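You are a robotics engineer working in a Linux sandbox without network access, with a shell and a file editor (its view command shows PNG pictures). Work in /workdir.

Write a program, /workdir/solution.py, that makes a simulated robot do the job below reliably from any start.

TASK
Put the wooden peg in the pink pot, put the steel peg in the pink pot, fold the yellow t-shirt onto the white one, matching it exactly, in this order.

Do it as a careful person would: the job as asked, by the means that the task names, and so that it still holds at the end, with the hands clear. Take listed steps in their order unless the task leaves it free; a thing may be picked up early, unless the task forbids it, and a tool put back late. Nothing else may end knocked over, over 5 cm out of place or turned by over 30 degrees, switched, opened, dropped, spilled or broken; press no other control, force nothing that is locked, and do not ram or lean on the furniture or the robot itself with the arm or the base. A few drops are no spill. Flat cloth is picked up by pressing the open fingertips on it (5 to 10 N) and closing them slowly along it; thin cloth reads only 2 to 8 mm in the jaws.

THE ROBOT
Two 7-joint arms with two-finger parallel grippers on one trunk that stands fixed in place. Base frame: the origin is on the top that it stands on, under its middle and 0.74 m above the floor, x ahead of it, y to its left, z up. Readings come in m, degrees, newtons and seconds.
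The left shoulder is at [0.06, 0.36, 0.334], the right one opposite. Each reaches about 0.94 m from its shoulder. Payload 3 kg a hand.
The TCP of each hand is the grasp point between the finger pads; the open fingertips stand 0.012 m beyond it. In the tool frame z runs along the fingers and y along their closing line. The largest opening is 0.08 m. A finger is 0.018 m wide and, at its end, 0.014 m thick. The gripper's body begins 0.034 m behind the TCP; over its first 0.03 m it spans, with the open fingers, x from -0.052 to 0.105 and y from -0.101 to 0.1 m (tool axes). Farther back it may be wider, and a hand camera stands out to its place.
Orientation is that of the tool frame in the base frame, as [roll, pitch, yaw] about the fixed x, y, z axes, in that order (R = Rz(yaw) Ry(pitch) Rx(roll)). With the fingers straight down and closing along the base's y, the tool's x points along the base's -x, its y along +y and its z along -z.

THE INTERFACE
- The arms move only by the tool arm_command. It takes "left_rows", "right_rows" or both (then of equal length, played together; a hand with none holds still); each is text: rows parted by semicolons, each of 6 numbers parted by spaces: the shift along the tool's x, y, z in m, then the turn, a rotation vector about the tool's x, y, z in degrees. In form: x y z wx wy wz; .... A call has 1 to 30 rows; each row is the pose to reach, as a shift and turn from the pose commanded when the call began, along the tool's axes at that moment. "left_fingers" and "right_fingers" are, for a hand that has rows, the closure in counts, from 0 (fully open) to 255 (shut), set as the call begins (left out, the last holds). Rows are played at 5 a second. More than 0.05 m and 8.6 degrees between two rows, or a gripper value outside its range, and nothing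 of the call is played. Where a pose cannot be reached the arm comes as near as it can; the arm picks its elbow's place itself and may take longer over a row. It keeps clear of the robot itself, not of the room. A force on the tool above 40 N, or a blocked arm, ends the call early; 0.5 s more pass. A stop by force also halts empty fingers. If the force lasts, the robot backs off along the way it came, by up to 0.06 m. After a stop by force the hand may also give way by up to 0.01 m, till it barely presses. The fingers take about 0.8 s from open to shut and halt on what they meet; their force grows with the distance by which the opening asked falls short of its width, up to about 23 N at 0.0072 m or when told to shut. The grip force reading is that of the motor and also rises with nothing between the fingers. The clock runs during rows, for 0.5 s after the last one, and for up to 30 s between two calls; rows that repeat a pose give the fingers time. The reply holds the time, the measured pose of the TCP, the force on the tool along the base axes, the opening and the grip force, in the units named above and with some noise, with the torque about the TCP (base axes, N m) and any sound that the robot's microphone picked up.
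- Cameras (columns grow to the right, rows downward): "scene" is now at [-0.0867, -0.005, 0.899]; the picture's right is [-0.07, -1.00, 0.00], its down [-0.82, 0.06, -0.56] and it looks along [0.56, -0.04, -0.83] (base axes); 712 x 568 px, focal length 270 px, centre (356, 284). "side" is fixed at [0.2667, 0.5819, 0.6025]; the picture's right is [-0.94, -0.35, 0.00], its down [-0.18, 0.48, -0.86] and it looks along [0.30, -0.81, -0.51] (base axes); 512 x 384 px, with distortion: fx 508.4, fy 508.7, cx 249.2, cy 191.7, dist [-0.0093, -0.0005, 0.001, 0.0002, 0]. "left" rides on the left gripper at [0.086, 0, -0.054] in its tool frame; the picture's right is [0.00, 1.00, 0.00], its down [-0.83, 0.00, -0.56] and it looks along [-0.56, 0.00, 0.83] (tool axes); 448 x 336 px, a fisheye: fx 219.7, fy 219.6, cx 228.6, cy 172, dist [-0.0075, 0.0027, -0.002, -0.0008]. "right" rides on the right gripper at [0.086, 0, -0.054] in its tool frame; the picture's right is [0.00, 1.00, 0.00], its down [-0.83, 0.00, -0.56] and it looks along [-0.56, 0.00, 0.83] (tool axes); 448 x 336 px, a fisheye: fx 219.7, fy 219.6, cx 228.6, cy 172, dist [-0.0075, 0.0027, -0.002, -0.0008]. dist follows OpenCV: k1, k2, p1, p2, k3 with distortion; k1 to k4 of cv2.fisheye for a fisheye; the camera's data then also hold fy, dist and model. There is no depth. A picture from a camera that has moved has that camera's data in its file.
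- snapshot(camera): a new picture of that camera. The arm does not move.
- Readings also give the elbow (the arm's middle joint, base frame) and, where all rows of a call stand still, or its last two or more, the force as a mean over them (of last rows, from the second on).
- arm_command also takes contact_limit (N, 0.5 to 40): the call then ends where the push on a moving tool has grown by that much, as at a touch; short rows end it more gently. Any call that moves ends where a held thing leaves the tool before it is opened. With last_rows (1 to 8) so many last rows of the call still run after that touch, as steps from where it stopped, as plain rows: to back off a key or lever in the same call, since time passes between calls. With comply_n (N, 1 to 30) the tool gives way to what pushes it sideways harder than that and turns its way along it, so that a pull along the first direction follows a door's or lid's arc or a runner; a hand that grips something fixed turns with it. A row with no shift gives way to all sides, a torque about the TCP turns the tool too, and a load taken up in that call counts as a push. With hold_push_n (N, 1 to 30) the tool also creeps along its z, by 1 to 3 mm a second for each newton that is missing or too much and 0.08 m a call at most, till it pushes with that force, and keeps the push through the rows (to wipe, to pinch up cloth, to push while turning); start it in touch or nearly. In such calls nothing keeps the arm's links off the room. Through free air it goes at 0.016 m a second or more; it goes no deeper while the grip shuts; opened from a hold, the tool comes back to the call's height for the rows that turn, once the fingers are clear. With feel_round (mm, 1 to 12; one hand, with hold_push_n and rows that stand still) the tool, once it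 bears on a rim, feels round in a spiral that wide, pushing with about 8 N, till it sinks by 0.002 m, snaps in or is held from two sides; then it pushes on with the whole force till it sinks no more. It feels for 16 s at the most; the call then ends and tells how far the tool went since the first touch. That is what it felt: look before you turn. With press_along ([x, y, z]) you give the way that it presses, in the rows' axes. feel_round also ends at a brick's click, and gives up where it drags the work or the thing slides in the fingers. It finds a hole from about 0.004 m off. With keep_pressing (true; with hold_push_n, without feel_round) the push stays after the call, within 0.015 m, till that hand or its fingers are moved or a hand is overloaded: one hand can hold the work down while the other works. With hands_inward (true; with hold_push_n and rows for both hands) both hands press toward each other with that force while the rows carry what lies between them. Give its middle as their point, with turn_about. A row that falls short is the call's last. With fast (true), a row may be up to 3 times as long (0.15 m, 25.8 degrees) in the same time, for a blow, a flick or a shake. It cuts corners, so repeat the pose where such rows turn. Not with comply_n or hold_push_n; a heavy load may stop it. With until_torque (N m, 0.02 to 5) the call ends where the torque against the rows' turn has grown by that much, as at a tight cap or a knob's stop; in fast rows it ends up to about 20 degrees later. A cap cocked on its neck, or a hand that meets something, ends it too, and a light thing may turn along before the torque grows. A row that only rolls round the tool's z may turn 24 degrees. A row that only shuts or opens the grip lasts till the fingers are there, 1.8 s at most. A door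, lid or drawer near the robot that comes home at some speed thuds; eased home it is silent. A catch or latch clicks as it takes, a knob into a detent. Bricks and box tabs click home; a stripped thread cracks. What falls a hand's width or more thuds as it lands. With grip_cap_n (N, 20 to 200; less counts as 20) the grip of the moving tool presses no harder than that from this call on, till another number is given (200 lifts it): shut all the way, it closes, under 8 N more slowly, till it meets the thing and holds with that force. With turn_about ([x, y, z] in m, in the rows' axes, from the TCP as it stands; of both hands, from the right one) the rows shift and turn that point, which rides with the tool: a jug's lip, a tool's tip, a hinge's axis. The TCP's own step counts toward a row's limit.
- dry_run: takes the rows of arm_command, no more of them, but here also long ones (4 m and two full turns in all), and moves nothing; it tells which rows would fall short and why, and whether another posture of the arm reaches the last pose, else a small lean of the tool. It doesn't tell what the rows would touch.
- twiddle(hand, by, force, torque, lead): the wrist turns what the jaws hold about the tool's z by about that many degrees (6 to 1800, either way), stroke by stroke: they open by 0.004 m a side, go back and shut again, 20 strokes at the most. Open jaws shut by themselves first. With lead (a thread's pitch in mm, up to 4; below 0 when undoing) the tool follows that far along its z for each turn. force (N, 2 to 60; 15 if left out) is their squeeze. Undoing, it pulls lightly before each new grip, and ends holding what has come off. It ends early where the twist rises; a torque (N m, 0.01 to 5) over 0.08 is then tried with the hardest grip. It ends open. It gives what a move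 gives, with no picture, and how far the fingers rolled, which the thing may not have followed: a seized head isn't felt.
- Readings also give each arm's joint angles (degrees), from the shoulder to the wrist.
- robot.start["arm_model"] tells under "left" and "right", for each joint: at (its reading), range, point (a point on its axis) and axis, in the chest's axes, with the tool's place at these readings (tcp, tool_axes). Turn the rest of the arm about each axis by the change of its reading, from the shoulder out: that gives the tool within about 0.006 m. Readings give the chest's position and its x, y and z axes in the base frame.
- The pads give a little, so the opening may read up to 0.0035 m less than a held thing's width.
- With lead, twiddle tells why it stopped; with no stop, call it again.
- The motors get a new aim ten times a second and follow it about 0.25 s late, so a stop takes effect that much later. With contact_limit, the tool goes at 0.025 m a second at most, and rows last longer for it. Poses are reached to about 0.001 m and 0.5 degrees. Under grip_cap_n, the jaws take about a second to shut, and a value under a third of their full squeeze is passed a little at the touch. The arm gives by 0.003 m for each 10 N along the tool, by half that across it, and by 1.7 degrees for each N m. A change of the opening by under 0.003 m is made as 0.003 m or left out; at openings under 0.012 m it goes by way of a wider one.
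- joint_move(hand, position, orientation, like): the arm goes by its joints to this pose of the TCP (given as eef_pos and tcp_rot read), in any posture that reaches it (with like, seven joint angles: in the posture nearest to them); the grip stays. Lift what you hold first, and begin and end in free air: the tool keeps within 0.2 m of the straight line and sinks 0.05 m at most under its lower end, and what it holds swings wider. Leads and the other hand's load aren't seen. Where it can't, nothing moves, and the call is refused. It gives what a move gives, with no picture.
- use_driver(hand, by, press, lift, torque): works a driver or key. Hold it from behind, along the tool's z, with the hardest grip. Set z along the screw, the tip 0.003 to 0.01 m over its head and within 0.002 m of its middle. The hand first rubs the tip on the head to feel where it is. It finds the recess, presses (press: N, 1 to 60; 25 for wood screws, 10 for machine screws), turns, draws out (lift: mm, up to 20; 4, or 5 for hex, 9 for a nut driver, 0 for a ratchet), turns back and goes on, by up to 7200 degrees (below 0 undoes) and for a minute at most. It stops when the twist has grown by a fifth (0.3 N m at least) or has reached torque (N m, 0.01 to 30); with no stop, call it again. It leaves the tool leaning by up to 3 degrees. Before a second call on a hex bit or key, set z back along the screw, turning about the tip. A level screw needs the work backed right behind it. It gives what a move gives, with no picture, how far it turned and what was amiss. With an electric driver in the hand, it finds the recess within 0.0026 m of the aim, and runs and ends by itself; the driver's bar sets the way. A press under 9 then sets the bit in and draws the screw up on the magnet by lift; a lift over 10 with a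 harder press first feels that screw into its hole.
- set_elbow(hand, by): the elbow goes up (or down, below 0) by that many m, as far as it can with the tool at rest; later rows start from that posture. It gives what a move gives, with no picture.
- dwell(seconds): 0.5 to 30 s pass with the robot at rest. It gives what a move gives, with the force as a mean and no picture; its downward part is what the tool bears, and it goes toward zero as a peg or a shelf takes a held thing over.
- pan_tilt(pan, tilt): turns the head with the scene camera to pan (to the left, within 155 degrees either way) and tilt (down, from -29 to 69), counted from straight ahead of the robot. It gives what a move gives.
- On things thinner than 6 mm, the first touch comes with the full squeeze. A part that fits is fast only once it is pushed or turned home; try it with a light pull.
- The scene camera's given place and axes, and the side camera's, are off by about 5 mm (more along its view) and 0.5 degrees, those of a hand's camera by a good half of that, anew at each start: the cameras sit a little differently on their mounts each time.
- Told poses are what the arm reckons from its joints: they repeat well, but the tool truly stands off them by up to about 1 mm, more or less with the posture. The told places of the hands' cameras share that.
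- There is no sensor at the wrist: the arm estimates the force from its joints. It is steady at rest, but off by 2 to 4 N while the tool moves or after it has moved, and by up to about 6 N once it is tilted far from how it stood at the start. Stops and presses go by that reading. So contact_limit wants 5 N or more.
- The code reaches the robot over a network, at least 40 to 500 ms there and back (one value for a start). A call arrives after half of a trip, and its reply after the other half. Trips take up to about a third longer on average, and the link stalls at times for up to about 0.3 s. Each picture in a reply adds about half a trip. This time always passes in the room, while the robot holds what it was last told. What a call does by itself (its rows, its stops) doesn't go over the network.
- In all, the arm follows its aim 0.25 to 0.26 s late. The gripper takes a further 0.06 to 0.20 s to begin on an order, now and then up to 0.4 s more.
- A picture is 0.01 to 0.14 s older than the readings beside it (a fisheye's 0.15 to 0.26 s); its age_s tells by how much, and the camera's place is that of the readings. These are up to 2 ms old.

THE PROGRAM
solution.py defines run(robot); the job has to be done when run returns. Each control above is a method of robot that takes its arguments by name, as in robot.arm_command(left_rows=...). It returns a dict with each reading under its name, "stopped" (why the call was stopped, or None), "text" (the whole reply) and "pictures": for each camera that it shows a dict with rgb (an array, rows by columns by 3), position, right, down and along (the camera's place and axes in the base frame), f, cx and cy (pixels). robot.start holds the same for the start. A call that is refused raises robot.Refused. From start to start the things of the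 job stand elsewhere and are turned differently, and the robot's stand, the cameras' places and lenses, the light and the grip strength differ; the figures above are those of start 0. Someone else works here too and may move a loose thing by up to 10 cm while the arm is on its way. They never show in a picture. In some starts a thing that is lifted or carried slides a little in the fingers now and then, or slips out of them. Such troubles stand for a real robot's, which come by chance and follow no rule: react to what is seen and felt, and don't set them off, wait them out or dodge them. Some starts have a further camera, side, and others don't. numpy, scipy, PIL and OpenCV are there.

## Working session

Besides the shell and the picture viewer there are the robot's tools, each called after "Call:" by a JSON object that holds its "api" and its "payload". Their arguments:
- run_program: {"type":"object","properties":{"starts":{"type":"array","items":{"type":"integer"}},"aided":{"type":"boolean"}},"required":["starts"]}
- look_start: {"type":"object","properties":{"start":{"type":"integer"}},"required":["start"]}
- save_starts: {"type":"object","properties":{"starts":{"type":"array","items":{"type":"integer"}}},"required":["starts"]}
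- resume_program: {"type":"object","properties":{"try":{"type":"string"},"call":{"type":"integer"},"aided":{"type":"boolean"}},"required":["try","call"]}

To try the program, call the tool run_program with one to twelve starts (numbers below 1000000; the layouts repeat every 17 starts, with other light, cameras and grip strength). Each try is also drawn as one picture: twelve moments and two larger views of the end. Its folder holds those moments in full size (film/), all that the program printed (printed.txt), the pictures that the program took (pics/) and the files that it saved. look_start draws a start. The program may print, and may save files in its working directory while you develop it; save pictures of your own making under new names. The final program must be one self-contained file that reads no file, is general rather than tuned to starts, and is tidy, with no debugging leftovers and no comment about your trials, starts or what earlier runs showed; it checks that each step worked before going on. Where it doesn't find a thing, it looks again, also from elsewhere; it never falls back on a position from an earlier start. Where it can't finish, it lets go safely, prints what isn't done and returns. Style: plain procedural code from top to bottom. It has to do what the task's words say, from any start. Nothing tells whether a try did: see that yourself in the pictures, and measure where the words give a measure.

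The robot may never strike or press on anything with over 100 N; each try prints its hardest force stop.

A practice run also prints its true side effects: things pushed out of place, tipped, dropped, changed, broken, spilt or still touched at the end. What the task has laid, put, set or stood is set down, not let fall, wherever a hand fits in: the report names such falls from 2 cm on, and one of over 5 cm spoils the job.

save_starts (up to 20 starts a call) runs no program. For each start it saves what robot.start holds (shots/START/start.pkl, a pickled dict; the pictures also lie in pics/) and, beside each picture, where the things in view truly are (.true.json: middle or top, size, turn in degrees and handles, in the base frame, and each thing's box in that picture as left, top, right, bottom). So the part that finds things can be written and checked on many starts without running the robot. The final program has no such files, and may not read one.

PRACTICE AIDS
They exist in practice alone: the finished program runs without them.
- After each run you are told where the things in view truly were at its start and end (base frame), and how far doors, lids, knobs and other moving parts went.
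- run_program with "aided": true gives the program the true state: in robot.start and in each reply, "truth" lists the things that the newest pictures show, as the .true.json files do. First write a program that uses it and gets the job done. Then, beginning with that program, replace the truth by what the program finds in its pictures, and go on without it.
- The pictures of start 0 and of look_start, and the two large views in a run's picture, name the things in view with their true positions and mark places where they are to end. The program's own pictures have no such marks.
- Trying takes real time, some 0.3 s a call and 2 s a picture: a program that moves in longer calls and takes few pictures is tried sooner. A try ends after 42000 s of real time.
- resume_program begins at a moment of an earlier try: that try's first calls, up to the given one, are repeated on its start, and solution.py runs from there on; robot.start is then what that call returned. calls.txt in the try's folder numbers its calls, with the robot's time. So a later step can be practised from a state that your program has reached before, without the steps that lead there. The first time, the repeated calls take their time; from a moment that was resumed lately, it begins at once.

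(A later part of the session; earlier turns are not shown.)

```bash
cd /workdir && ls dev runs && wc -l dev/*.py solution.py && cat dev/mk.sh && cat dev/mot.py dev/cam.py dev/see.py
```

```text
dev:
act.py
base.py
cam.py
e1.py
e2.py
e3.py
e4.py
e5.py
e6.py
e7.py
fake.py
fake2.py
mk.sh
mont.py
mot.py
see.py
seq.py
t1.py
t2.py
t3.py
t4.py
top.py

runs:
002_start1
003_start1
003_start2
003_start5
004_start1
004_start10
004_start12
004_start15
004_start17
004_start2
004_start3
004_start32
004_start4
004_start6
004_start7
004_start8
005_start12
005_start13
005_start2
005_start3
005_start5
005_start8
006_start14
006_start2
006_start25
006_start4
006_start5
006_start8
007_start25
008_start4
  172 dev/act.py
  150 dev/base.py
   35 dev/cam.py
   20 dev/e1.py
   63 dev/e2.py
   49 dev/e3.py
  173 dev/e4.py
  164 dev/e5.py
  119 dev/e6.py
  146 dev/e7.py
   44 dev/fake.py
   22 dev/fake2.py
   15 dev/mont.py
  150 dev/mot.py
   85 dev/see.py
   14 dev/seq.py
    9 dev/t1.py
   10 dev/t2.py
   23 dev/t3.py
   15 dev/t4.py
   25 dev/top.py
  588 solution.py
 2091 total
#!/bin/bash
cd /workdir; cat "$@" > solution.py; python3 -c "import ast;ast.parse(open('solution.py').read())"
import time
import numpy as np
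import cv2
from scipy import ndimage
from scipy.spatial.transform import Rotation as Rot

HANDS = ("left", "right")
SHOULDER = {"left": np.array([0.06, 0.36]), "right": np.array([0.06, -0.36])}
SIDE = {"left": 1, "right": -1}
S = {"aim": {}}


def unit(deg):
    return np.array([np.cos(np.radians(deg)), np.sin(np.radians(deg))])


def heading(v):
    return np.degrees(np.arctan2(v[1], v[0]))


def wrap(deg, period=360.0):
    return (deg + period / 2) % period - period / 2


def axes(q):
    """Tool axes of a pose [x, y, z, yaw, pitch, roll]: fingers down, leaning ahead by pitch and left by roll."""
    return Rot.from_euler("ZYX", [q[3], -q[4], q[5]], degrees=True).as_matrix() @ np.diag([-1.0, 1.0, -1.0])


def measured(hand):
    r = S["r"]
    R = Rot.from_euler("xyz", r[hand + "_tcp_rot"], degrees=True).as_matrix() @ np.diag([-1.0, 1.0, -1.0])
    yaw, pitch, roll = Rot.from_matrix(R).as_euler("ZYX", degrees=True)
    p = np.array(r[hand + "_eef_pos"], float)
    near = heading(p[:2] - SHOULDER[hand]) + SIDE[hand] * r[hand + "_joint angles"][6]
    return np.array([*p, near + wrap(yaw - near), -pitch, roll])


def note(reply):
    S["r"] = reply
    for h in HANDS:
        now = measured(h)
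        off = now - S["aim"].get(h, now + 1)
        loose = now[2] < 0.09
        if np.abs(off[:3]).max() > (0.012 if loose else 0.004) or np.abs(off[3:]).max() > (4 if loose else 1.8):
            if h in S["aim"]:
                say("   resync", h, off.round(3), [x[:300] for x in reply["text"].split("\n") if not x.startswith(("left_", "right_", "time_s", "chest", "head", "truth"))][:3])
            S["aim"][h] = now
    return reply


def counts(width):
    return int(round(255 * (1 - width / 0.08)))


def between(hand, a, b, f, swing):
    """The pose at a fraction of the way; with swing, on an arc about the shoulder."""
    q = a + (b - a) * f
    if swing:
        u, v = a[:2] - SHOULDER[hand], b[:2] - SHOULDER[hand]
        q[:2] = SHOULDER[hand] + unit(heading(u) + f * wrap(heading(v) - heading(u))) * (np.linalg.norm(u) * (1 - f) + np.linalg.norm(v) * f)
    return q


def sample(paths, speed=0.22, turn=38.0, start=None, swing=False):
    """Poses 0.2 s apart along the hands' way points, the hands keeping step leg by leg."""
    now = {h: (start or S["aim"])[h] for h in paths}
    rows = {h: [] for h in paths}
    for i in range(max(len(p) for p in paths.values())):
        goal = {h: np.array(p[min(i, len(p) - 1)], float) for h, p in paths.items()}
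        seconds = 0.2
        for h in paths:
            steps = np.diff([between(h, now[h], goal[h], f, swing) for f in np.linspace(0, 1, 11)], axis=0) * 10
            seconds = max(seconds, np.linalg.norm(steps[:, :3], axis=1).max() / speed, np.linalg.norm(steps[0, 3:]) / turn)
        n = int(np.ceil(seconds / 0.2 - 1e-6))
        for h in paths:
            rows[h] += [between(h, now[h], goal[h], k / n, swing) for k in range(1, n + 1)]
        now = goal
    return rows


def row_text(hand, rows):
    q0 = S["aim"][hand]
    R0 = axes(q0)
    return "; ".join("%.5f %.5f %.5f %.3f %.3f %.3f" % (*(R0.T @ (q - q0)[:3]), *Rot.from_matrix(R0.T @ axes(q)).as_rotvec(degrees=True))
                     for q in rows)


def play(rows, widths=None, **opts):
    n, i = len(next(iter(rows.values()))), 0
    while i < n:
        j = min(n, i + 30)
        while max(abs(q[3] - S["aim"][h][3]) for h in rows for q in rows[h][i:j]) > 165:
            j -= 1
        args = {h + "_rows": row_text(h, rows[h][i:j]) for h in rows}
        args.update({h + "_fingers": counts(w) for h, w in (widths or {}).items()})
        reply = S["robot"].arm_command(**args, **opts)
        for h in rows:
            S["aim"][h] = rows[h][j - 1]
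        if reply["stopped"]:
            say("   stopped:", reply["stopped"])
            S["r"] = reply
            for h in rows:
                S["aim"][h] = measured(h)
            return note(reply)
        note(reply)
        i = j
    return reply


def move(paths, widths=None, speed=0.22, turn=38.0, **opts):
    return play(sample(paths, speed, turn), widths, **opts)


def join(*parts):
    return {h: sum((p[h] for p in parts), []) for h in parts[0]}


def last(rows):
    return {h: r[-1] for h, r in rows.items()}


def snap(camera):
    r = S["robot"].snapshot(camera=camera)
    S["snap"] = r
    return r["pictures"][camera]


def say(*a):
    with open("log.txt", "a") as f:
        print(*a, file=f)


def tell(tag=""):
    r = S["r"]
    say("[%s] t=%.1f real=%.0f" % (tag, r["time_s"], time.time() - S["t0"]),
        *["| %s %s F%s w%.4f" % (h[0], " ".join("%.3f" % v if i < 3 else "%.0f" % v for i, v in enumerate(measured(h))), r[h + "_wrist_force"], r[h + "_gripper_width"]) for h in HANDS])


def truth(name):
    for src in (S.get("snap"), S["r"]):
        for t in (src or {}).get("truth", []):
            if t["name"].startswith(name):
                return t


def begin(robot):
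    S["robot"] = robot
    S["t0"] = time.time()
    note(robot.start)


def project(cam, pts):
    """Pixels of base-frame points (..., 3)."""
    d = np.asarray(pts, float) - np.asarray(cam["position"])
    x, y, z = d @ np.asarray(cam["right"]), d @ np.asarray(cam["down"]), d @ np.asarray(cam["along"])
    if cam.get("model") == "fisheye":
        r = np.hypot(x, y) + 1e-12
        t = np.arctan2(r, z)
        k = cam["dist"]
        s = t * (1 + k[0] * t ** 2 + k[1] * t ** 4 + k[2] * t ** 6 + k[3] * t ** 8) / r
        s = np.where(t < 1.3, s, 1e3)
    else:
        s = 1 / np.maximum(z, 1e-6)
    return np.stack([cam["cx"] + cam["f"] * x * s, cam["cy"] + cam.get("fy", cam["f"]) * y * s], -1)


def rays(cam, px):
    """Unit rays in the base frame through pixels (..., 2)."""
    px = np.asarray(px, float)
    x, y = (px[..., 0] - cam["cx"]) / cam["f"], (px[..., 1] - cam["cy"]) / cam.get("fy", cam["f"])
    z = np.ones_like(x)
    if cam.get("model") == "fisheye":
        r = np.hypot(x, y) + 1e-12
        k, t = cam["dist"], r.copy()
        for _ in range(5):
            t = r / (1 + k[0] * t ** 2 + k[1] * t ** 4 + k[2] * t ** 6 + k[3] * t ** 8)
        x, y, z = x / r * np.sin(t), y / r * np.sin(t), np.cos(t)
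    d = x[..., None] * np.asarray(cam["right"]) + y[..., None] * np.asarray(cam["down"]) + z[..., None] * np.asarray(cam["along"])
    return d / np.linalg.norm(d, axis=-1, keepdims=True)


def on_plane(cam, px, z=0.0):
    d, o = rays(cam, px), np.asarray(cam["position"])
    return o + d * ((z - o[2]) / d[..., 2:3])


CELL = 0.002
GRID = np.stack(np.meshgrid(np.arange(-0.2, 1.0, CELL), np.arange(-0.9, 1.0, CELL), indexing="ij"), -1)


def cell_of(xy):
    return tuple(np.round((np.asarray(xy) - GRID[0, 0]) / CELL).astype(int).T)


def top_view(cam, z):
    """The picture as seen from straight above on the plane at height z, and where it has data."""
    px = project(cam, np.dstack([GRID, np.full(GRID.shape[:2], z)])).astype(np.float32)
    rows, cols = cam["rgb"].shape[:2]
    seen = (px[..., 0] > 1) & (px[..., 0] < cols - 2) & (px[..., 1] > 1) & (px[..., 1] < rows - 2)
    return cv2.remap(cam["rgb"].astype(np.float32), px[..., 0], px[..., 1], cv2.INTER_LINEAR), seen


def disc(radius):
    n = 2 * int(round(radius / CELL)) + 1
    return cv2.getStructuringElement(cv2.MORPH_ELLIPSE, (n, n))


def morph(mask, op, radius):
    return cv2.morphologyEx(mask.astype(np.uint8), op, disc(radius)) > 0


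def blobs(mask, least):
    """The connected parts of a mask with at least that area, largest first."""
    n, labels, stats, _ = cv2.connectedComponentsWithStats(mask.astype(np.uint8))
    return [labels == i for i in 1 + np.argsort(-stats[1:, 4]) if stats[i, 4] * CELL ** 2 >= least]


def yellow_mask(rgb):
    hue, sat, val = cv2.split(cv2.cvtColor(rgb / 255, cv2.COLOR_RGB2HSV))
    return (hue > 28) & (hue < 68) & (sat > 0.46) & (val > 0.12)


def find_shirt(cam, near, z=0.005):
    view, seen = top_view(cam, z)
    parts = blobs(morph(yellow_mask(view) & seen, cv2.MORPH_OPEN, 0.002), 0.006)
    parts = [p for p in parts if np.linalg.norm(GRID[p] - near, axis=1).min() < 0.2]
    if not parts:
        return None
    cloth = parts[0]
    whole = ndimage.binary_fill_holes(morph(cloth, cv2.MORPH_CLOSE, 0.004))
    return {"mask": whole, "points": GRID[whole], "print": GRID[morph(whole & ~cloth, cv2.MORPH_OPEN, 0.004)], "area": whole.sum() * CELL ** 2,
            "view": view, "cut": bool((morph(whole, cv2.MORPH_DILATE, 0.006) & ~seen).any())}


def local(points, origin, angle):
    """Points as (along, to the left) of a heading."""
    return (points - origin) @ np.array([unit(angle), unit(angle + 90)]).T


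def placed(points, origin, angle):
    return origin + np.asarray(points, float) @ np.array([unit(angle), unit(angle + 90)])


def span(st, axis, at, half=0.006):
    """Least and greatest of one local coordinate where the other one has a given value."""
    values = st[np.abs(st[:, 1 - axis] - at) < half, axis]
    return np.array([values.min(), values.max()]) if len(values) else np.array([np.nan, np.nan])


def find_hem(shirt):
    """The end of the outline that is square and as wide as the body: its middle, the heading into the shirt, its corners."""
    pts, best = shirt["points"], None
    for angle in np.arange(0, 360, 2.0):
        st = local(pts[::3], np.zeros(2), angle)
        start = np.percentile(st[:, 0], 0.5)
        end = st[st[:, 0] < start + 0.14]
        low, high = np.percentile(end[:, 1], [0.5, 99.5])
        fill = 3 * len(end) * CELL ** 2 / (0.142 * (high - low + 0.004))
        score = fill - 2 * max(0, abs(high - low - BODY_WIDTH) - 0.015)
        if best is None or score > best[0]:
            best = (score, angle, placed([start, (low + high) / 2], np.zeros(2), angle))
    score, angle, middle = best
    st = local(pts, middle, angle)
    corners = []
    for side in (1, -1):
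        near = st[st[:, 0] < 0.06]
        corners.append(near[np.argsort(near[:, 0] - side * near[:, 1])[:6]].mean(0) + [-0.003, side * 0.003])
    corners = placed(corners, middle, angle)
    return {"score": score, "angle": angle, "middle": corners.mean(0), "corners": corners}
```

```bash
cd /workdir && cat dev/act.py dev/e7.py
```

```text
BODY_WIDTH = 0.312
PRESS = 0.012
PARK = {"left": [0.5, 0.42, 0.3], "right": [0.45, -0.3, 0.3]}


def pick_yaw(hand, closing, points, away=None):
    """Of the yaws that close the jaws along a heading, the one that suits joint 7 and keeps the camera from the other hand."""
    best = None
    for k in range(-3, 4):
        yaw = closing - 90 + 180 * k
        q7 = [SIDE[hand] * (yaw + d - heading(np.array(p[:2]) - SHOULDER[hand])) for p, d in points]
        cost = 10 * max(0, max(q7) - 98, -188 - min(q7)) + 0.1 * abs(yaw - S["aim"][hand][3])
        if away is not None:
            cost += 100 * (unit(yaw) @ away)
        if best is None or cost < best[0]:
            best = (cost, yaw)
    return best[1]


def lean(yaw, toward, deg):
    """Pitch and roll that lean the fingertips toward a heading."""
    return [deg * np.cos(np.radians(toward - yaw)), deg * np.sin(np.radians(toward - yaw))]


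def eased(hand, q):
    """The pose, leaned so that the wrist is neither too near the shoulder nor too far from it."""
    q = np.array(q, float)
    out = q[:2] - SHOULDER[hand]
    wrist = np.linalg.norm(out - 0.21 * axes(q)[:2, 2])
    farthest = 0.76 - 1.0 * max(0, q[2] - 0.15) ** 2
    q[4:] += lean(q[3], heading(out), np.degrees(np.arcsin(np.clip((wrist - np.clip(wrist, 0.345, farthest)) / 0.21, -0.45, 0.6))))
    return q


def arrived(goals):
    return all(np.linalg.norm(measured(h)[:3] - q[:3]) < 0.01 for h, q in goals.items())


def travel(goals, widths=None):
    """Through free air; where the arms are in each other's way they go one after the other."""
    goals = {h: np.array(q, float) for h, q in goals.items()}
    for hands in (list(goals), ["right"], ["left"], ["right"], ["left"]):
        hands = [h for h in hands if h in goals and (len(hands) == len(goals) or not arrived({h: goals[h]}))]
        if hands:
            play(sample({h: [goals[h]] for h in hands}, swing=True), {h: w for h, w in (widths or {}).items() if h in hands})
        if arrived(goals):
            return True
    return False


def look(centre, height=0.57, yaw=-90):
    tcp = np.array([*centre, height]) - axes([0, 0, 0, yaw, -21, 0]) @ [0.086, 0, -0.054]
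    right = [*PARK["right"], S["aim"]["right"][3], 0, 0]
    if np.linalg.norm((S["aim"]["left"] - S["aim"]["right"])[:2]) < 0.2:
        travel({"right": right})
    travel({"left": [*tcp, yaw, -21, 0], "right": right}, {"left": 0.08})
    return snap("left")


def look_shirt(centre, tag, height=0.57, z=0.005):
    shirt = find_shirt(look(centre, height), centre, z)
    t = truth("yellow")
    say(tag, "area %.4f print %.4f" % (shirt["area"], len(shirt["print"]) * CELL ** 2), {k: v for k, v in (t or {}).items() if k not in ("name", "box")})
    tell(tag)
    return shirt


def hold_still(hands, n, shift=None):
    """Rows that give the jaws time."""
    shift = shift or {h: np.zeros(3) for h in hands}
    return {h: [S["aim"][h] + [*shift[h] * min(1, (i + 1) / 2), 0, 0, 0] + [0, 0, 0.0003 * (i % 2), 0, 0, 0] for i in range(n)] for h in hands}


def pinch(grips, width=0.035, bite=0.02, floor=0.0, thick=0.0, high=0.12, scoop=True, study=False):
    """grips: hand -> (edge point, heading into the cloth, yaw). True if every hand has cloth."""
    todo = dict(grips)
    for attempt in range(3):
        at = lambda h, z: [*(todo[h][0] + unit(todo[h][1]) * (bite - width / 2)), floor + z, todo[h][2], 0, 0]
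        if attempt == 0 and not travel({h: at(h, high) for h in todo}, {h: width for h in todo}):
            return False
        rows = sample({h: [at(h, PRESS + thick + 0.016)] for h in todo}, speed=0.22 if attempt == 0 else 0.03)
        play(join(rows, sample({h: [at(h, PRESS + thick)] for h in todo}, speed=0.025, start=last(rows))), {h: width for h in todo})
        tell("pressed")
        ease = {h: np.clip((S["r"][h + "_wrist_force"][2] - 9) * 0.0003, -0.002, 0.004) for h in todo}
        shift = {h: np.array([*unit(todo[h][1]) * (width / 2 - 0.004) * scoop, ease[h]]) for h in todo}
        if play(hold_still(todo, 4, shift), {h: 0 for h in todo})["stopped"]:
            play(hold_still(todo, 4), {h: 0 for h in todo})
        tell("shut")
        if study:
            for h in todo:
                snap(h)
        todo = {h: g for h, g in todo.items() if S["r"][h + "_gripper_width"] < 0.001}
        if not todo:
            return True
        move({h: [S["aim"][h] + [0, 0, 0.016, 0, 0, 0]] for h in todo}, speed=0.08)
        bite += 0.012
        width += 0.004
    return False


def release(wipe, width=0.04, up=0.1, rise=0.01):
    rows = hold_still(wipe, 4)
    rows = join(rows, sample({h: [rows[h][-1] + [*wipe[h], rise, 0, 0, 0]] for h in wipe}, speed=0.08, start=last(rows)))
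    rows = join(rows, sample({h: [eased(h, [*rows[h][-1][:2], up + rows[h][-1][2], rows[h][-1][3], 0, 0])] for h in wipe}, start=last(rows)))
    if play(rows, {h: width for h in wipe})["stopped"]:
        move({h: [S["aim"][h] + [0, 0, up, 0, 0, 0]] for h in wipe}, {h: width for h in wipe})


def carry(legs, speed=0.22):
    reply = move({h: [leg[h] for leg in legs] for h in legs[0]}, speed=speed)
    tell("carried")
    return reply


def raised(shift, up):
    return {h: S["aim"][h] + [*shift[h], up, 0, 0, 0] for h in shift}


def pair(middle, across, half, z, toward=0, tilt=0):
    """Both hands, cameras outward; across is the heading from the right hand to the left."""
    yaws = {"left": across - 180, "right": across}
    return {h: eased(h, [*(middle + SIDE[h] * half * unit(across)), z, yaws[h], *lean(yaws[h], toward, tilt)]) for h in HANDS}


def assign(a, b):
    cost = lambda r: r * r + 50 * max(0, r - 0.77, 0.33 - r)
    ca = sum(cost(np.linalg.norm(p[:2] - SHOULDER[h])) for h, p in (("left", a), ("right", b)))
    cb = sum(cost(np.linalg.norm(p[:2] - SHOULDER[h])) for h, p in (("left", b), ("right", a)))
    return {"left": a, "right": b} if ca < cb else {"left": b, "right": a}


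def fold_over(edge, goal, toward, width=0.035, bite=0.02, thick=0.0, arc=0.75, end_z=0.024, opening=0.04, wipe=0.02):
    """Pinch the edge points and turn them over onto the goal points."""
    n = unit(toward)
    apart = edge["left"] - edge["right"]
    grips = {h: (edge[h], toward, pick_yaw(h, toward, [(edge[h], 0), (goal[h], 0)], SIDE[h] * apart / np.linalg.norm(apart))) for h in edge}
    if not pinch(grips, width, bite, thick=thick):
        raise RuntimeError("pinch")
    steps = max(8, int(max(np.linalg.norm(goal[h] - edge[h]) for h in edge) / 0.028))
    rows = {h: [] for h in grips}
    for h in grips:
        q = S["aim"][h]
        end = goal[h] - n * ((q[:2] - edge[h]) @ n + 0.004)
        for t in np.linspace(0, 1, steps + 1)[1:]:
            z = q[2] + (end_z - q[2]) * t + arc * np.linalg.norm(end - q[:2]) / 2 * np.sin(np.pi * t)
            rows[h].append(np.array([*(q[:2] + (end - q[:2]) * (1 - np.cos(np.pi * t)) / 2), z, q[3], 0, 0]))
        rows[h].insert(-1, (rows[h][-2] + 2 * rows[h][-1]) / 3)
    play(rows)
    tell("folded")
    release({h: n * wipe for h in grips}, opening)


def body_frame(shirt, hem):
    """The hem's middle, the heading to the collar, and the length."""
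    st = local(shirt["points"], hem["middle"], hem["angle"])
    length = np.percentile(st[:, 0], 99.9)
    mids = np.array([[s, span(st, 1, s).mean()] for s in np.arange(0.04, 0.2, 0.02)])
    neck = np.array([length, np.mean(np.percentile(st[st[:, 0] > length - 0.022, 1], [2, 98]))])
    slope, offset = np.polyfit(*np.vstack([mids, [neck] * 4]).T, 1)
    return placed([0, offset], hem["middle"], hem["angle"]), hem["angle"] + np.degrees(np.arctan(slope)), length


def box_of(points, angle, search=25):
    """The tightest rectangle near a heading: centre, heading, length, width."""
    best = None
    for a in angle + np.arange(-search, search + 0.1, 1.0):
        low, high = np.percentile(local(points, np.zeros(2), a), [1.5, 98.5], axis=0)
        if best is None or np.prod(high - low) < best[0]:
            best = (np.prod(high - low), placed((low + high) / 2, np.zeros(2), a), a, *((high - low) / 0.97))
    return best[1:]

import os


def teal(cam):
    h, s, v = cv2.split(cv2.cvtColor(cam["rgb"].astype(np.float32) / 255, cv2.COLOR_RGB2HSV))
    return (h > 150) & (h < 215) & (s > 0.2)


def spread(shirt, P):
    hull = cv2.convexHull(shirt["points"].astype(np.float32))[:, 0].astype(float)
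    d = np.linalg.norm(hull[:, None] - hull[None], axis=2)
    i, j = np.unravel_index(d.argmax(), d.shape)
    pts = assign(hull[i], hull[j])
    across = heading(pts["left"] - pts["right"])
    u = unit(across)
    pinch({h: (pts[h] - SIDE[h] * P["inset"] * u, across - 90, across - 180 * (h == "left")) for h in HANDS}, 0.05, 0.025, high=0.16, scoop=False)
    at = lambda x, z, half: pair(np.array([x, 0.14]), 90, half, z)
    half = 0.226 - P["inset"]
    carry([raised({h: SIDE[h] * 0.02 * u for h in HANDS}, 0.08), at(0.36, 0.41, half), at(0.3, 0.38, half), at(0.64, 0.035, half)])
    release({h: np.array([0.02, 0]) for h in HANDS}, 0.05)


def take_hem(hem):
    pts = dict(zip(HANDS, hem["corners"]))
    across = wrap(heading(pts["left"] - pts["right"]) - 90) + 90
    u, n = unit(across), unit(hem["angle"])
    if not pinch({h: (pts[h] - SIDE[h] * 0.014 * u, hem["angle"], across - 180 * (h == "left")) for h in HANDS}):
        raise RuntimeError("hem")
    return np.linalg.norm(pts["left"] - pts["right"]) / 2 - 0.014, n


def lay_flat(P):
    look(np.array([0.55, 0.55]), 0.4, 0)
    S["pile"] = truth("folded white")
    spread(look_shirt(np.array([0.52, 0.17]), "heap"), P)
    hem = find_hem(look_shirt(np.array([0.5, 0.14]), "open"))
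    a, home = P["a"], np.array(P["home"])
    for attempt in range(2):
        half, n = take_hem(hem)
        way = lambda s, z, tilt=0: pair(home + unit(a) * s, a + 90, half, z, a, tilt)
        carry([raised({h: n * 0.08 for h in HANDS}, 0.2), way(0.25, 0.48), way(0.42, 0.48, 10)])
        cam = snap("scene")
        px = project(cam, [*(home + unit(a) * 0.42), 0.48 - 0.3]).astype(int)
        count = teal(cam)[px[1] - 14:px[1] + 14, px[0] - 18:px[0] + 18].sum()
        say("print pixels", count, px)
        if count > 12 or attempt:
            break
        side = lambda y, z: pair(np.array([0.47, y]), 0, half, z)
        carry([pair(np.array([0.5, 0.15]), 60, half, 0.48), side(0.28, 0.46), side(0.3, 0.33), side(0.06, 0.07), side(0.0, 0.024)])
        release({h: np.array([0, -0.02]) for h in HANDS})
        hem = find_hem(look_shirt(np.array([0.47, 0.18]), "aside"))
    carry([way(0.42, 0.44, 10), way(0.24, 0.25), way(0.07, 0.07), way(0, 0.025)])
    release({h: -unit(a) * 0.02 for h in HANDS})
    return look_shirt(home + unit(a) * 0.2, "flat")


def fold_sides(shirt, P):
    origin, a, length = body_frame(shirt, find_hem(shirt))
    say("frame", origin, a, length)
    centre = origin + unit(a) * 0.21
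    for side in (1, -1):
        st = local(shirt["points"], origin, a)
        k = (side + 1) // 2
        low = np.array([span(st, 0, side * 0.13)[0] + 0.016, span(st, 1, 0.025)[k]])
        tip = np.array([length - P["tip"], span(st, 1, length - P["tip"], 0.004)[k]])
        edge = assign(placed(low, origin, a), placed(tip, origin, a))
        goal = {}
        for h in HANDS:
            s, t = local(edge[h], origin, a)
            goal[h] = placed([s, 2 * side * (P["crease"] if s > 0.2 else 0.089) - t], origin, a)
        say("tip", tip)
        fold_over(edge, goal, a - 90 * side, bite=0.022, width=0.038, opening=P["opening"], wipe=P["wipe"])
        shirt = look_shirt(centre, "side", 0.5)
    return shirt, origin, a


def fold_half(shirt, origin, a, P):
    st = local(shirt["points"], origin, a)
    mid = np.mean([span(st, 1, s).mean() for s in (0.02, 0.04, 0.06)])
    top = np.mean([span(st, 1, s).mean() for s in (0.3, 0.33, 0.36)])
    neck_s = span(st, 0, top, 0.07)[1]
    edge = {h: placed([span(st, 0, mid + SIDE[h] * 0.068)[0], mid + SIDE[h] * 0.068], origin, a) for h in HANDS}
    goal = {h: placed([neck_s - P["short"], top + SIDE[h] * 0.068], origin, a) for h in HANDS}
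    fold_over(edge, goal, a, width=0.04, bite=0.024, thick=0.002, end_z=0.032)
    return look_shirt(origin + unit(a) * 0.32, "packet", 0.42, 0.015)


def take_fold(shirt, a, P):
    c, a, L, W = box_of(shirt["points"], a, 15)
    st = local(shirt["points"], c, a)
    pts = {h: placed([span(st, 0, SIDE[h] * 0.068)[0], SIDE[h] * 0.068], c, a) for h in HANDS}
    say("packet", c, a, L, W)
    if not pinch({h: (pts[h], a, a - 90 * SIDE[h]) for h in HANDS}, P["fw"], P["fbite"], thick=0.004, study=True):
        raise RuntimeError("fold")
    return c, a, L


def slide_pile(centre, angle, goal, side, tilt):
    """The left hand's open fingers push the pile from one of its long sides."""
    yaw = angle + 90 * side
    at = lambda c, gap, z: {"left": [*placed([0, side * (0.0945 + gap)], c, angle), z, yaw, *lean(yaw, angle - 90 * side, tilt)]}
    travel({"left": at(centre, 0.045, 0.16)["left"]}, {"left": 0.08})
    carry([at(centre, 0.04, 0.022)])
    carry([at(centre, 0.013, 0.022), at(goal, 0.013, 0.022)], speed=0.07)
    snap("left"); snap("side")
    carry([at(goal, 0.04, 0.03), at(goal, 0.06, 0.16)])


def run(robot):
    begin(robot)
    key = int(os.getcwd().split("start")[-1])
    P = dict(a=28, home=(0.268, -0.005), inset=0.022, tip=0.09, crease=0.093, opening=0.04, wipe=0.02, short=0.03, fw=0.045, fbite=0.025, touch=-0.125, bulge=0.02)
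    P.update({8: {}, 25: dict(tip=0.065, fbite=0.02, fw=0.04, bulge=0.04, inset=0.018), 4: dict(tip=0.115, touch=-0.15, opening=0.05, wipe=0.01),
              14: dict(tip=0.065, short=0.045, fbite=0.032, fw=0.055, inset=0.026), 2: dict(tip=0.09, touch=-0.11, bulge=0.0), 5: dict(tip=0.115, short=0.02, wipe=0.03)}[key])
    say(key, P)
    shirt, origin, a = fold_sides(lay_flat(P), P)
    shirt = fold_half(shirt, origin, a, P)
    c, a, L = take_fold(shirt, a, P)
    rest = np.array([0.285, 0.0])
    carry([raised({h: -unit(a) * 0.02 for h in HANDS}, 0.016), pair(rest, 100, 0.068, 0.03), pair(rest, 100, 0.068, 0.024)], speed=0.15)
    release({h: -unit(10) * 0.02 for h in HANDS}, 0.045)
    travel({"right": [*PARK["right"], S["aim"]["right"][3], 0, 0]})
    home, pa = np.array(S["pile"]["centre"][:2]), S["pile"]["yaw"] - 90
    slide_pile(home, pa, np.array([0.53, 0.26]), 1, 20)
    look(np.array([0.53, 0.26]), 0.4)
    w = truth("folded white")
    say(w, truth("folded blue"))
    pc, pa = np.array(w["centre"][:2]), w["yaw"] - 90
    shirt = look_shirt(rest + unit(10) * 0.1, "back", 0.42, 0.015)
    c, a, L = take_fold(shirt, 10, P)
    on = lambda s, z: pair(pc + unit(pa) * s, pa + 90, 0.068, 0.054 + z)
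    h = L - 0.015
    carry([raised({k: unit(a) * 0.03 for k in HANDS}, 0.1), raised({k: unit(a) * 0.11 for k in HANDS}, 0.21), raised({k: unit(a) * 0.13 for k in HANDS}, 0.27), on(P["touch"] - 0.02, h + 0.04)], speed=0.15)
    snap("scene"); snap("side")
    end = L / 2 - 0.02
    carry([on(P["touch"], h), on((P["touch"] + end) / 2 + P["bulge"] * 0.7, h / 2 + P["bulge"] * 0.7), on(end - 0.015, 0.035), on(end, 0.016)], speed=0.12)
    snap("side")
    release({k: unit(pa) * 0.02 for k in HANDS}, 0.05)
    look_shirt(pc, "on pile", 0.36, 0.06)
    snap("side")
    w = truth("folded white") or w
    say(w)
    slide_pile(np.array(w["centre"][:2]), w["yaw"] - 90, home, -1, 38)
    look_shirt(home, "end", 0.36, 0.06)
    say(S["pile"], truth("folded white"))
```

Call:
{"api": "run_program", "payload": {"starts": [8,25,4,14,2,5], "aided": true}}

```text
start 8: the program ran to its end; ended at 178 s after 85 calls; force stops 1, the hardest at 40 N; side effects: none; picture: runs/009_start8/film.png
truly, at the start (base frame, m): wooden peg middle [0.616, -0.16, 0.008], turned 155.0 degrees; pink pot middle [0.473, -0.251, 0.025], turned -40.0 degrees; steel peg middle [0.654, -0.275, 0.008], turned 90.0 degrees; yellow t-shirt middle [0.517, 0.161, 0.032], its own corners (two of the hem, then the upper outer ends) [[0.596, 0.165, 0.001], [0.524, 0.157, 0.001], [0.468, 0.259, 0.001], [0.572, 0.084, 0.001]], the middle of its top edge [0.433, 0.183, 0.005], 20% lying open; folded white t-shirt middle [0.552, 0.528, 0.031], turned 96.0 degrees; folded blue t-shirt middle [0.552, 0.521, 0.01], turned 93.0 degrees
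truly, at the end (base frame, m): wooden peg middle [0.616, -0.16, 0.008], turned 155.0 degrees; pink pot middle [0.473, -0.251, 0.025], turned -40.0 degrees; steel peg middle [0.654, -0.275, 0.008], turned 90.0 degrees; yellow t-shirt middle [0.574, 0.501, 0.055], its own corners (two of the hem, then the upper outer ends) [[0.522, 0.403, 0.047], [0.513, 0.567, 0.056], [0.542, 0.519, 0.055], [0.557, 0.44, 0.059]], the middle of its top edge [0.44, 0.481, 0.039], 33% lying open; folded white t-shirt middle [0.558, 0.497, 0.031], turned 97.0 degrees; folded blue t-shirt middle [0.559, 0.478, 0.01], turned 97.0 degrees; blue washing trug middle [0.265, 0.617, 0.043], turned 0.0 degrees

start 25: the program ran to its end; ended at 198 s after 88 calls; force stops 0; side effects: none; picture: runs/009_start25/film.png
truly, at the start (base frame, m): wooden peg middle [0.616, -0.16, 0.008], turned 155.0 degrees; pink pot middle [0.473, -0.251, 0.025], turned -40.0 degrees; steel peg middle [0.654, -0.275, 0.008], turned 90.0 degrees; yellow t-shirt middle [0.517, 0.161, 0.032], its own corners (two of the hem, then the upper outer ends) [[0.596, 0.165, 0.001], [0.524, 0.157, 0.001], [0.468, 0.259, 0.001], [0.572, 0.084, 0.001]], the middle of its top edge [0.433, 0.183, 0.005], 20% lying open; folded white t-shirt middle [0.552, 0.528, 0.031], turned 96.0 degrees; folded blue t-shirt middle [0.552, 0.521, 0.01], turned 93.0 degrees
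truly, at the end (base frame, m): wooden peg middle [0.616, -0.16, 0.008], turned 155.0 degrees; pink pot middle [0.473, -0.251, 0.025], turned -40.0 degrees; steel peg middle [0.654, -0.275, 0.008], turned 90.0 degrees; yellow t-shirt middle [0.563, 0.521, 0.053], its own corners (two of the hem, then the upper outer ends) [[0.499, 0.429, 0.013], [0.477, 0.585, 0.048], [0.534, 0.619, 0.053], [0.496, 0.448, 0.043]], the middle of its top edge [0.443, 0.536, 0.032], 31% lying open; folded white t-shirt middle [0.563, 0.532, 0.031], turned 90.0 degrees; folded blue t-shirt middle [0.565, 0.53, 0.01], turned 89.0 degrees; blue washing trug middle [0.265, 0.617, 0.043], turned 0.0 degrees

start 4: the program ran to its end; ended at 184 s after 85 calls; force stops 0; side effects: none; picture: runs/009_start4/film.png
truly, at the start (base frame, m): wooden peg middle [0.647, -0.185, 0.008], turned 149.0 degrees; pink pot middle [0.515, -0.225, 0.025], turned 39.0 degrees; steel peg middle [0.645, -0.278, 0.008], turned 98.0 degrees; yellow t-shirt middle [0.517, 0.161, 0.032], its own corners (two of the hem, then the upper outer ends) [[0.596, 0.165, 0.001], [0.524, 0.157, 0.001], [0.468, 0.259, 0.001], [0.572, 0.084, 0.001]], the middle of its top edge [0.433, 0.183, 0.005], 20% lying open
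truly, at the end (base frame, m): wooden peg middle [0.647, -0.185, 0.008], turned 149.0 degrees; pink pot middle [0.515, -0.225, 0.025], turned 39.0 degrees; steel peg middle [0.645, -0.278, 0.008], turned 98.0 degrees; yellow t-shirt middle [0.543, 0.538, 0.055], its own corners (two of the hem, then the upper outer ends) [[0.466, 0.448, 0.043], [0.449, 0.571, 0.046], [0.521, 0.584, 0.062], [0.54, 0.488, 0.051]], the middle of its top edge [0.433, 0.497, 0.043], 28% lying open; folded white t-shirt middle [0.536, 0.538, 0.031], turned 99.0 degrees; folded blue t-shirt middle [0.535, 0.524, 0.01], turned 101.0 degrees; blue washing trug middle [0.213, 0.588, 0.043], turned 10.0 degrees

start 14: the program ran to its end; ended at 182 s after 85 calls; force stops 0; side effects: none; picture: runs/009_start14/film.png
truly, at the start (base frame, m): wooden peg middle [0.645, -0.158, 0.008], turned -138.0 degrees; pink pot middle [0.521, -0.227, 0.025], turned -119.0 degrees; steel peg middle [0.647, -0.284, 0.008], turned 120.0 degrees; yellow t-shirt middle [0.517, 0.161, 0.032], its own corners (two of the hem, then the upper outer ends) [[0.596, 0.165, 0.001], [0.524, 0.157, 0.001], [0.468, 0.259, 0.001], [0.572, 0.084, 0.001]], the middle of its top edge [0.433, 0.183, 0.005], 20% lying open
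truly, at the end (base frame, m): wooden peg middle [0.645, -0.158, 0.008], turned -138.0 degrees; pink pot middle [0.521, -0.227, 0.025], turned -119.0 degrees; steel peg middle [0.647, -0.284, 0.008], turned 120.0 degrees; yellow t-shirt middle [0.574, 0.49, 0.056], its own corners (two of the hem, then the upper outer ends) [[0.514, 0.439, 0.056], [0.529, 0.531, 0.046], [0.523, 0.553, 0.049], [0.548, 0.436, 0.059]], the middle of its top edge [0.44, 0.479, 0.043], 30% lying open; folded white t-shirt middle [0.551, 0.486, 0.031], turned 94.0 degrees; folded blue t-shirt middle [0.55, 0.477, 0.01], turned 95.0 degrees; blue washing trug middle [0.243, 0.598, 0.043], turned 4.0 degrees

start 2: the program ran to its end; ended at 218 s after 96 calls; force stops 2, the hardest at 53 N; side effects: ws pile was pushed out of place; picture: runs/009_start2/film.png
truly, at the start (base frame, m): wooden peg middle [0.631, -0.171, 0.008], turned -175.0 degrees; pink pot middle [0.473, -0.267, 0.025], turned 109.0 degrees; steel peg middle [0.615, -0.311, 0.008], turned -99.0 degrees; yellow t-shirt middle [0.523, 0.179, 0.032], its own corners (two of the hem, then the upper outer ends) [[0.444, 0.175, 0.001], [0.516, 0.183, 0.001], [0.572, 0.081, 0.001], [0.468, 0.256, 0.001]], the middle of its top edge [0.607, 0.157, 0.005], 20% lying open
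truly, at the end (base frame, m): wooden peg middle [0.631, -0.171, 0.008], turned -175.0 degrees; pink pot middle [0.473, -0.267, 0.025], turned 109.0 degrees; steel peg middle [0.615, -0.311, 0.008], turned -99.0 degrees; yellow t-shirt middle [0.555, 0.494, 0.055], its own corners (two of the hem, then the upper outer ends) [[0.497, 0.391, 0.051], [0.513, 0.553, 0.043], [0.514, 0.556, 0.051], [0.507, 0.501, 0.043]], the middle of its top edge [0.423, 0.496, 0.028], 33% lying open; folded white t-shirt middle [0.543, 0.494, 0.031], turned 91.0 degrees; folded blue t-shirt middle [0.541, 0.482, 0.01], turned 91.0 degrees; blue washing trug middle [0.237, 0.592, 0.043], turned 2.0 degrees

start 5: the program ran to its end; ended at 219 s after 96 calls; force stops 1, the hardest at 40 N; side effects: none; picture: runs/009_start5/film.png
truly, at the start (base frame, m): wooden peg middle [0.612, -0.142, 0.008], turned 103.0 degrees; pink pot middle [0.467, -0.243, 0.025], turned -39.0 degrees; steel peg middle [0.609, -0.268, 0.008], turned 94.0 degrees; yellow t-shirt middle [0.523, 0.179, 0.032], its own corners (two of the hem, then the upper outer ends) [[0.444, 0.175, 0.001], [0.516, 0.183, 0.001], [0.572, 0.081, 0.001], [0.468, 0.256, 0.001]], the middle of its top edge [0.607, 0.157, 0.005], 20% lying open
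truly, at the end (base frame, m): wooden peg middle [0.612, -0.142, 0.008], turned 103.0 degrees; pink pot middle [0.467, -0.243, 0.025], turned -39.0 degrees; steel peg middle [0.609, -0.268, 0.008], turned 94.0 degrees; yellow t-shirt middle [0.539, 0.547, 0.05], its own corners (two of the hem, then the upper outer ends) [[0.482, 0.445, 0.018], [0.478, 0.641, 0.034], [0.532, 0.62, 0.055], [0.437, 0.458, 0.019]], the middle of its top edge [0.423, 0.582, 0.021], 35% lying open; folded white t-shirt middle [0.553, 0.538, 0.031], turned 91.0 degrees; folded blue t-shirt middle [0.554, 0.534, 0.01], turned 91.0 degrees; blue washing trug middle [0.225, 0.583, 0.043], turned 9.0 degrees
```

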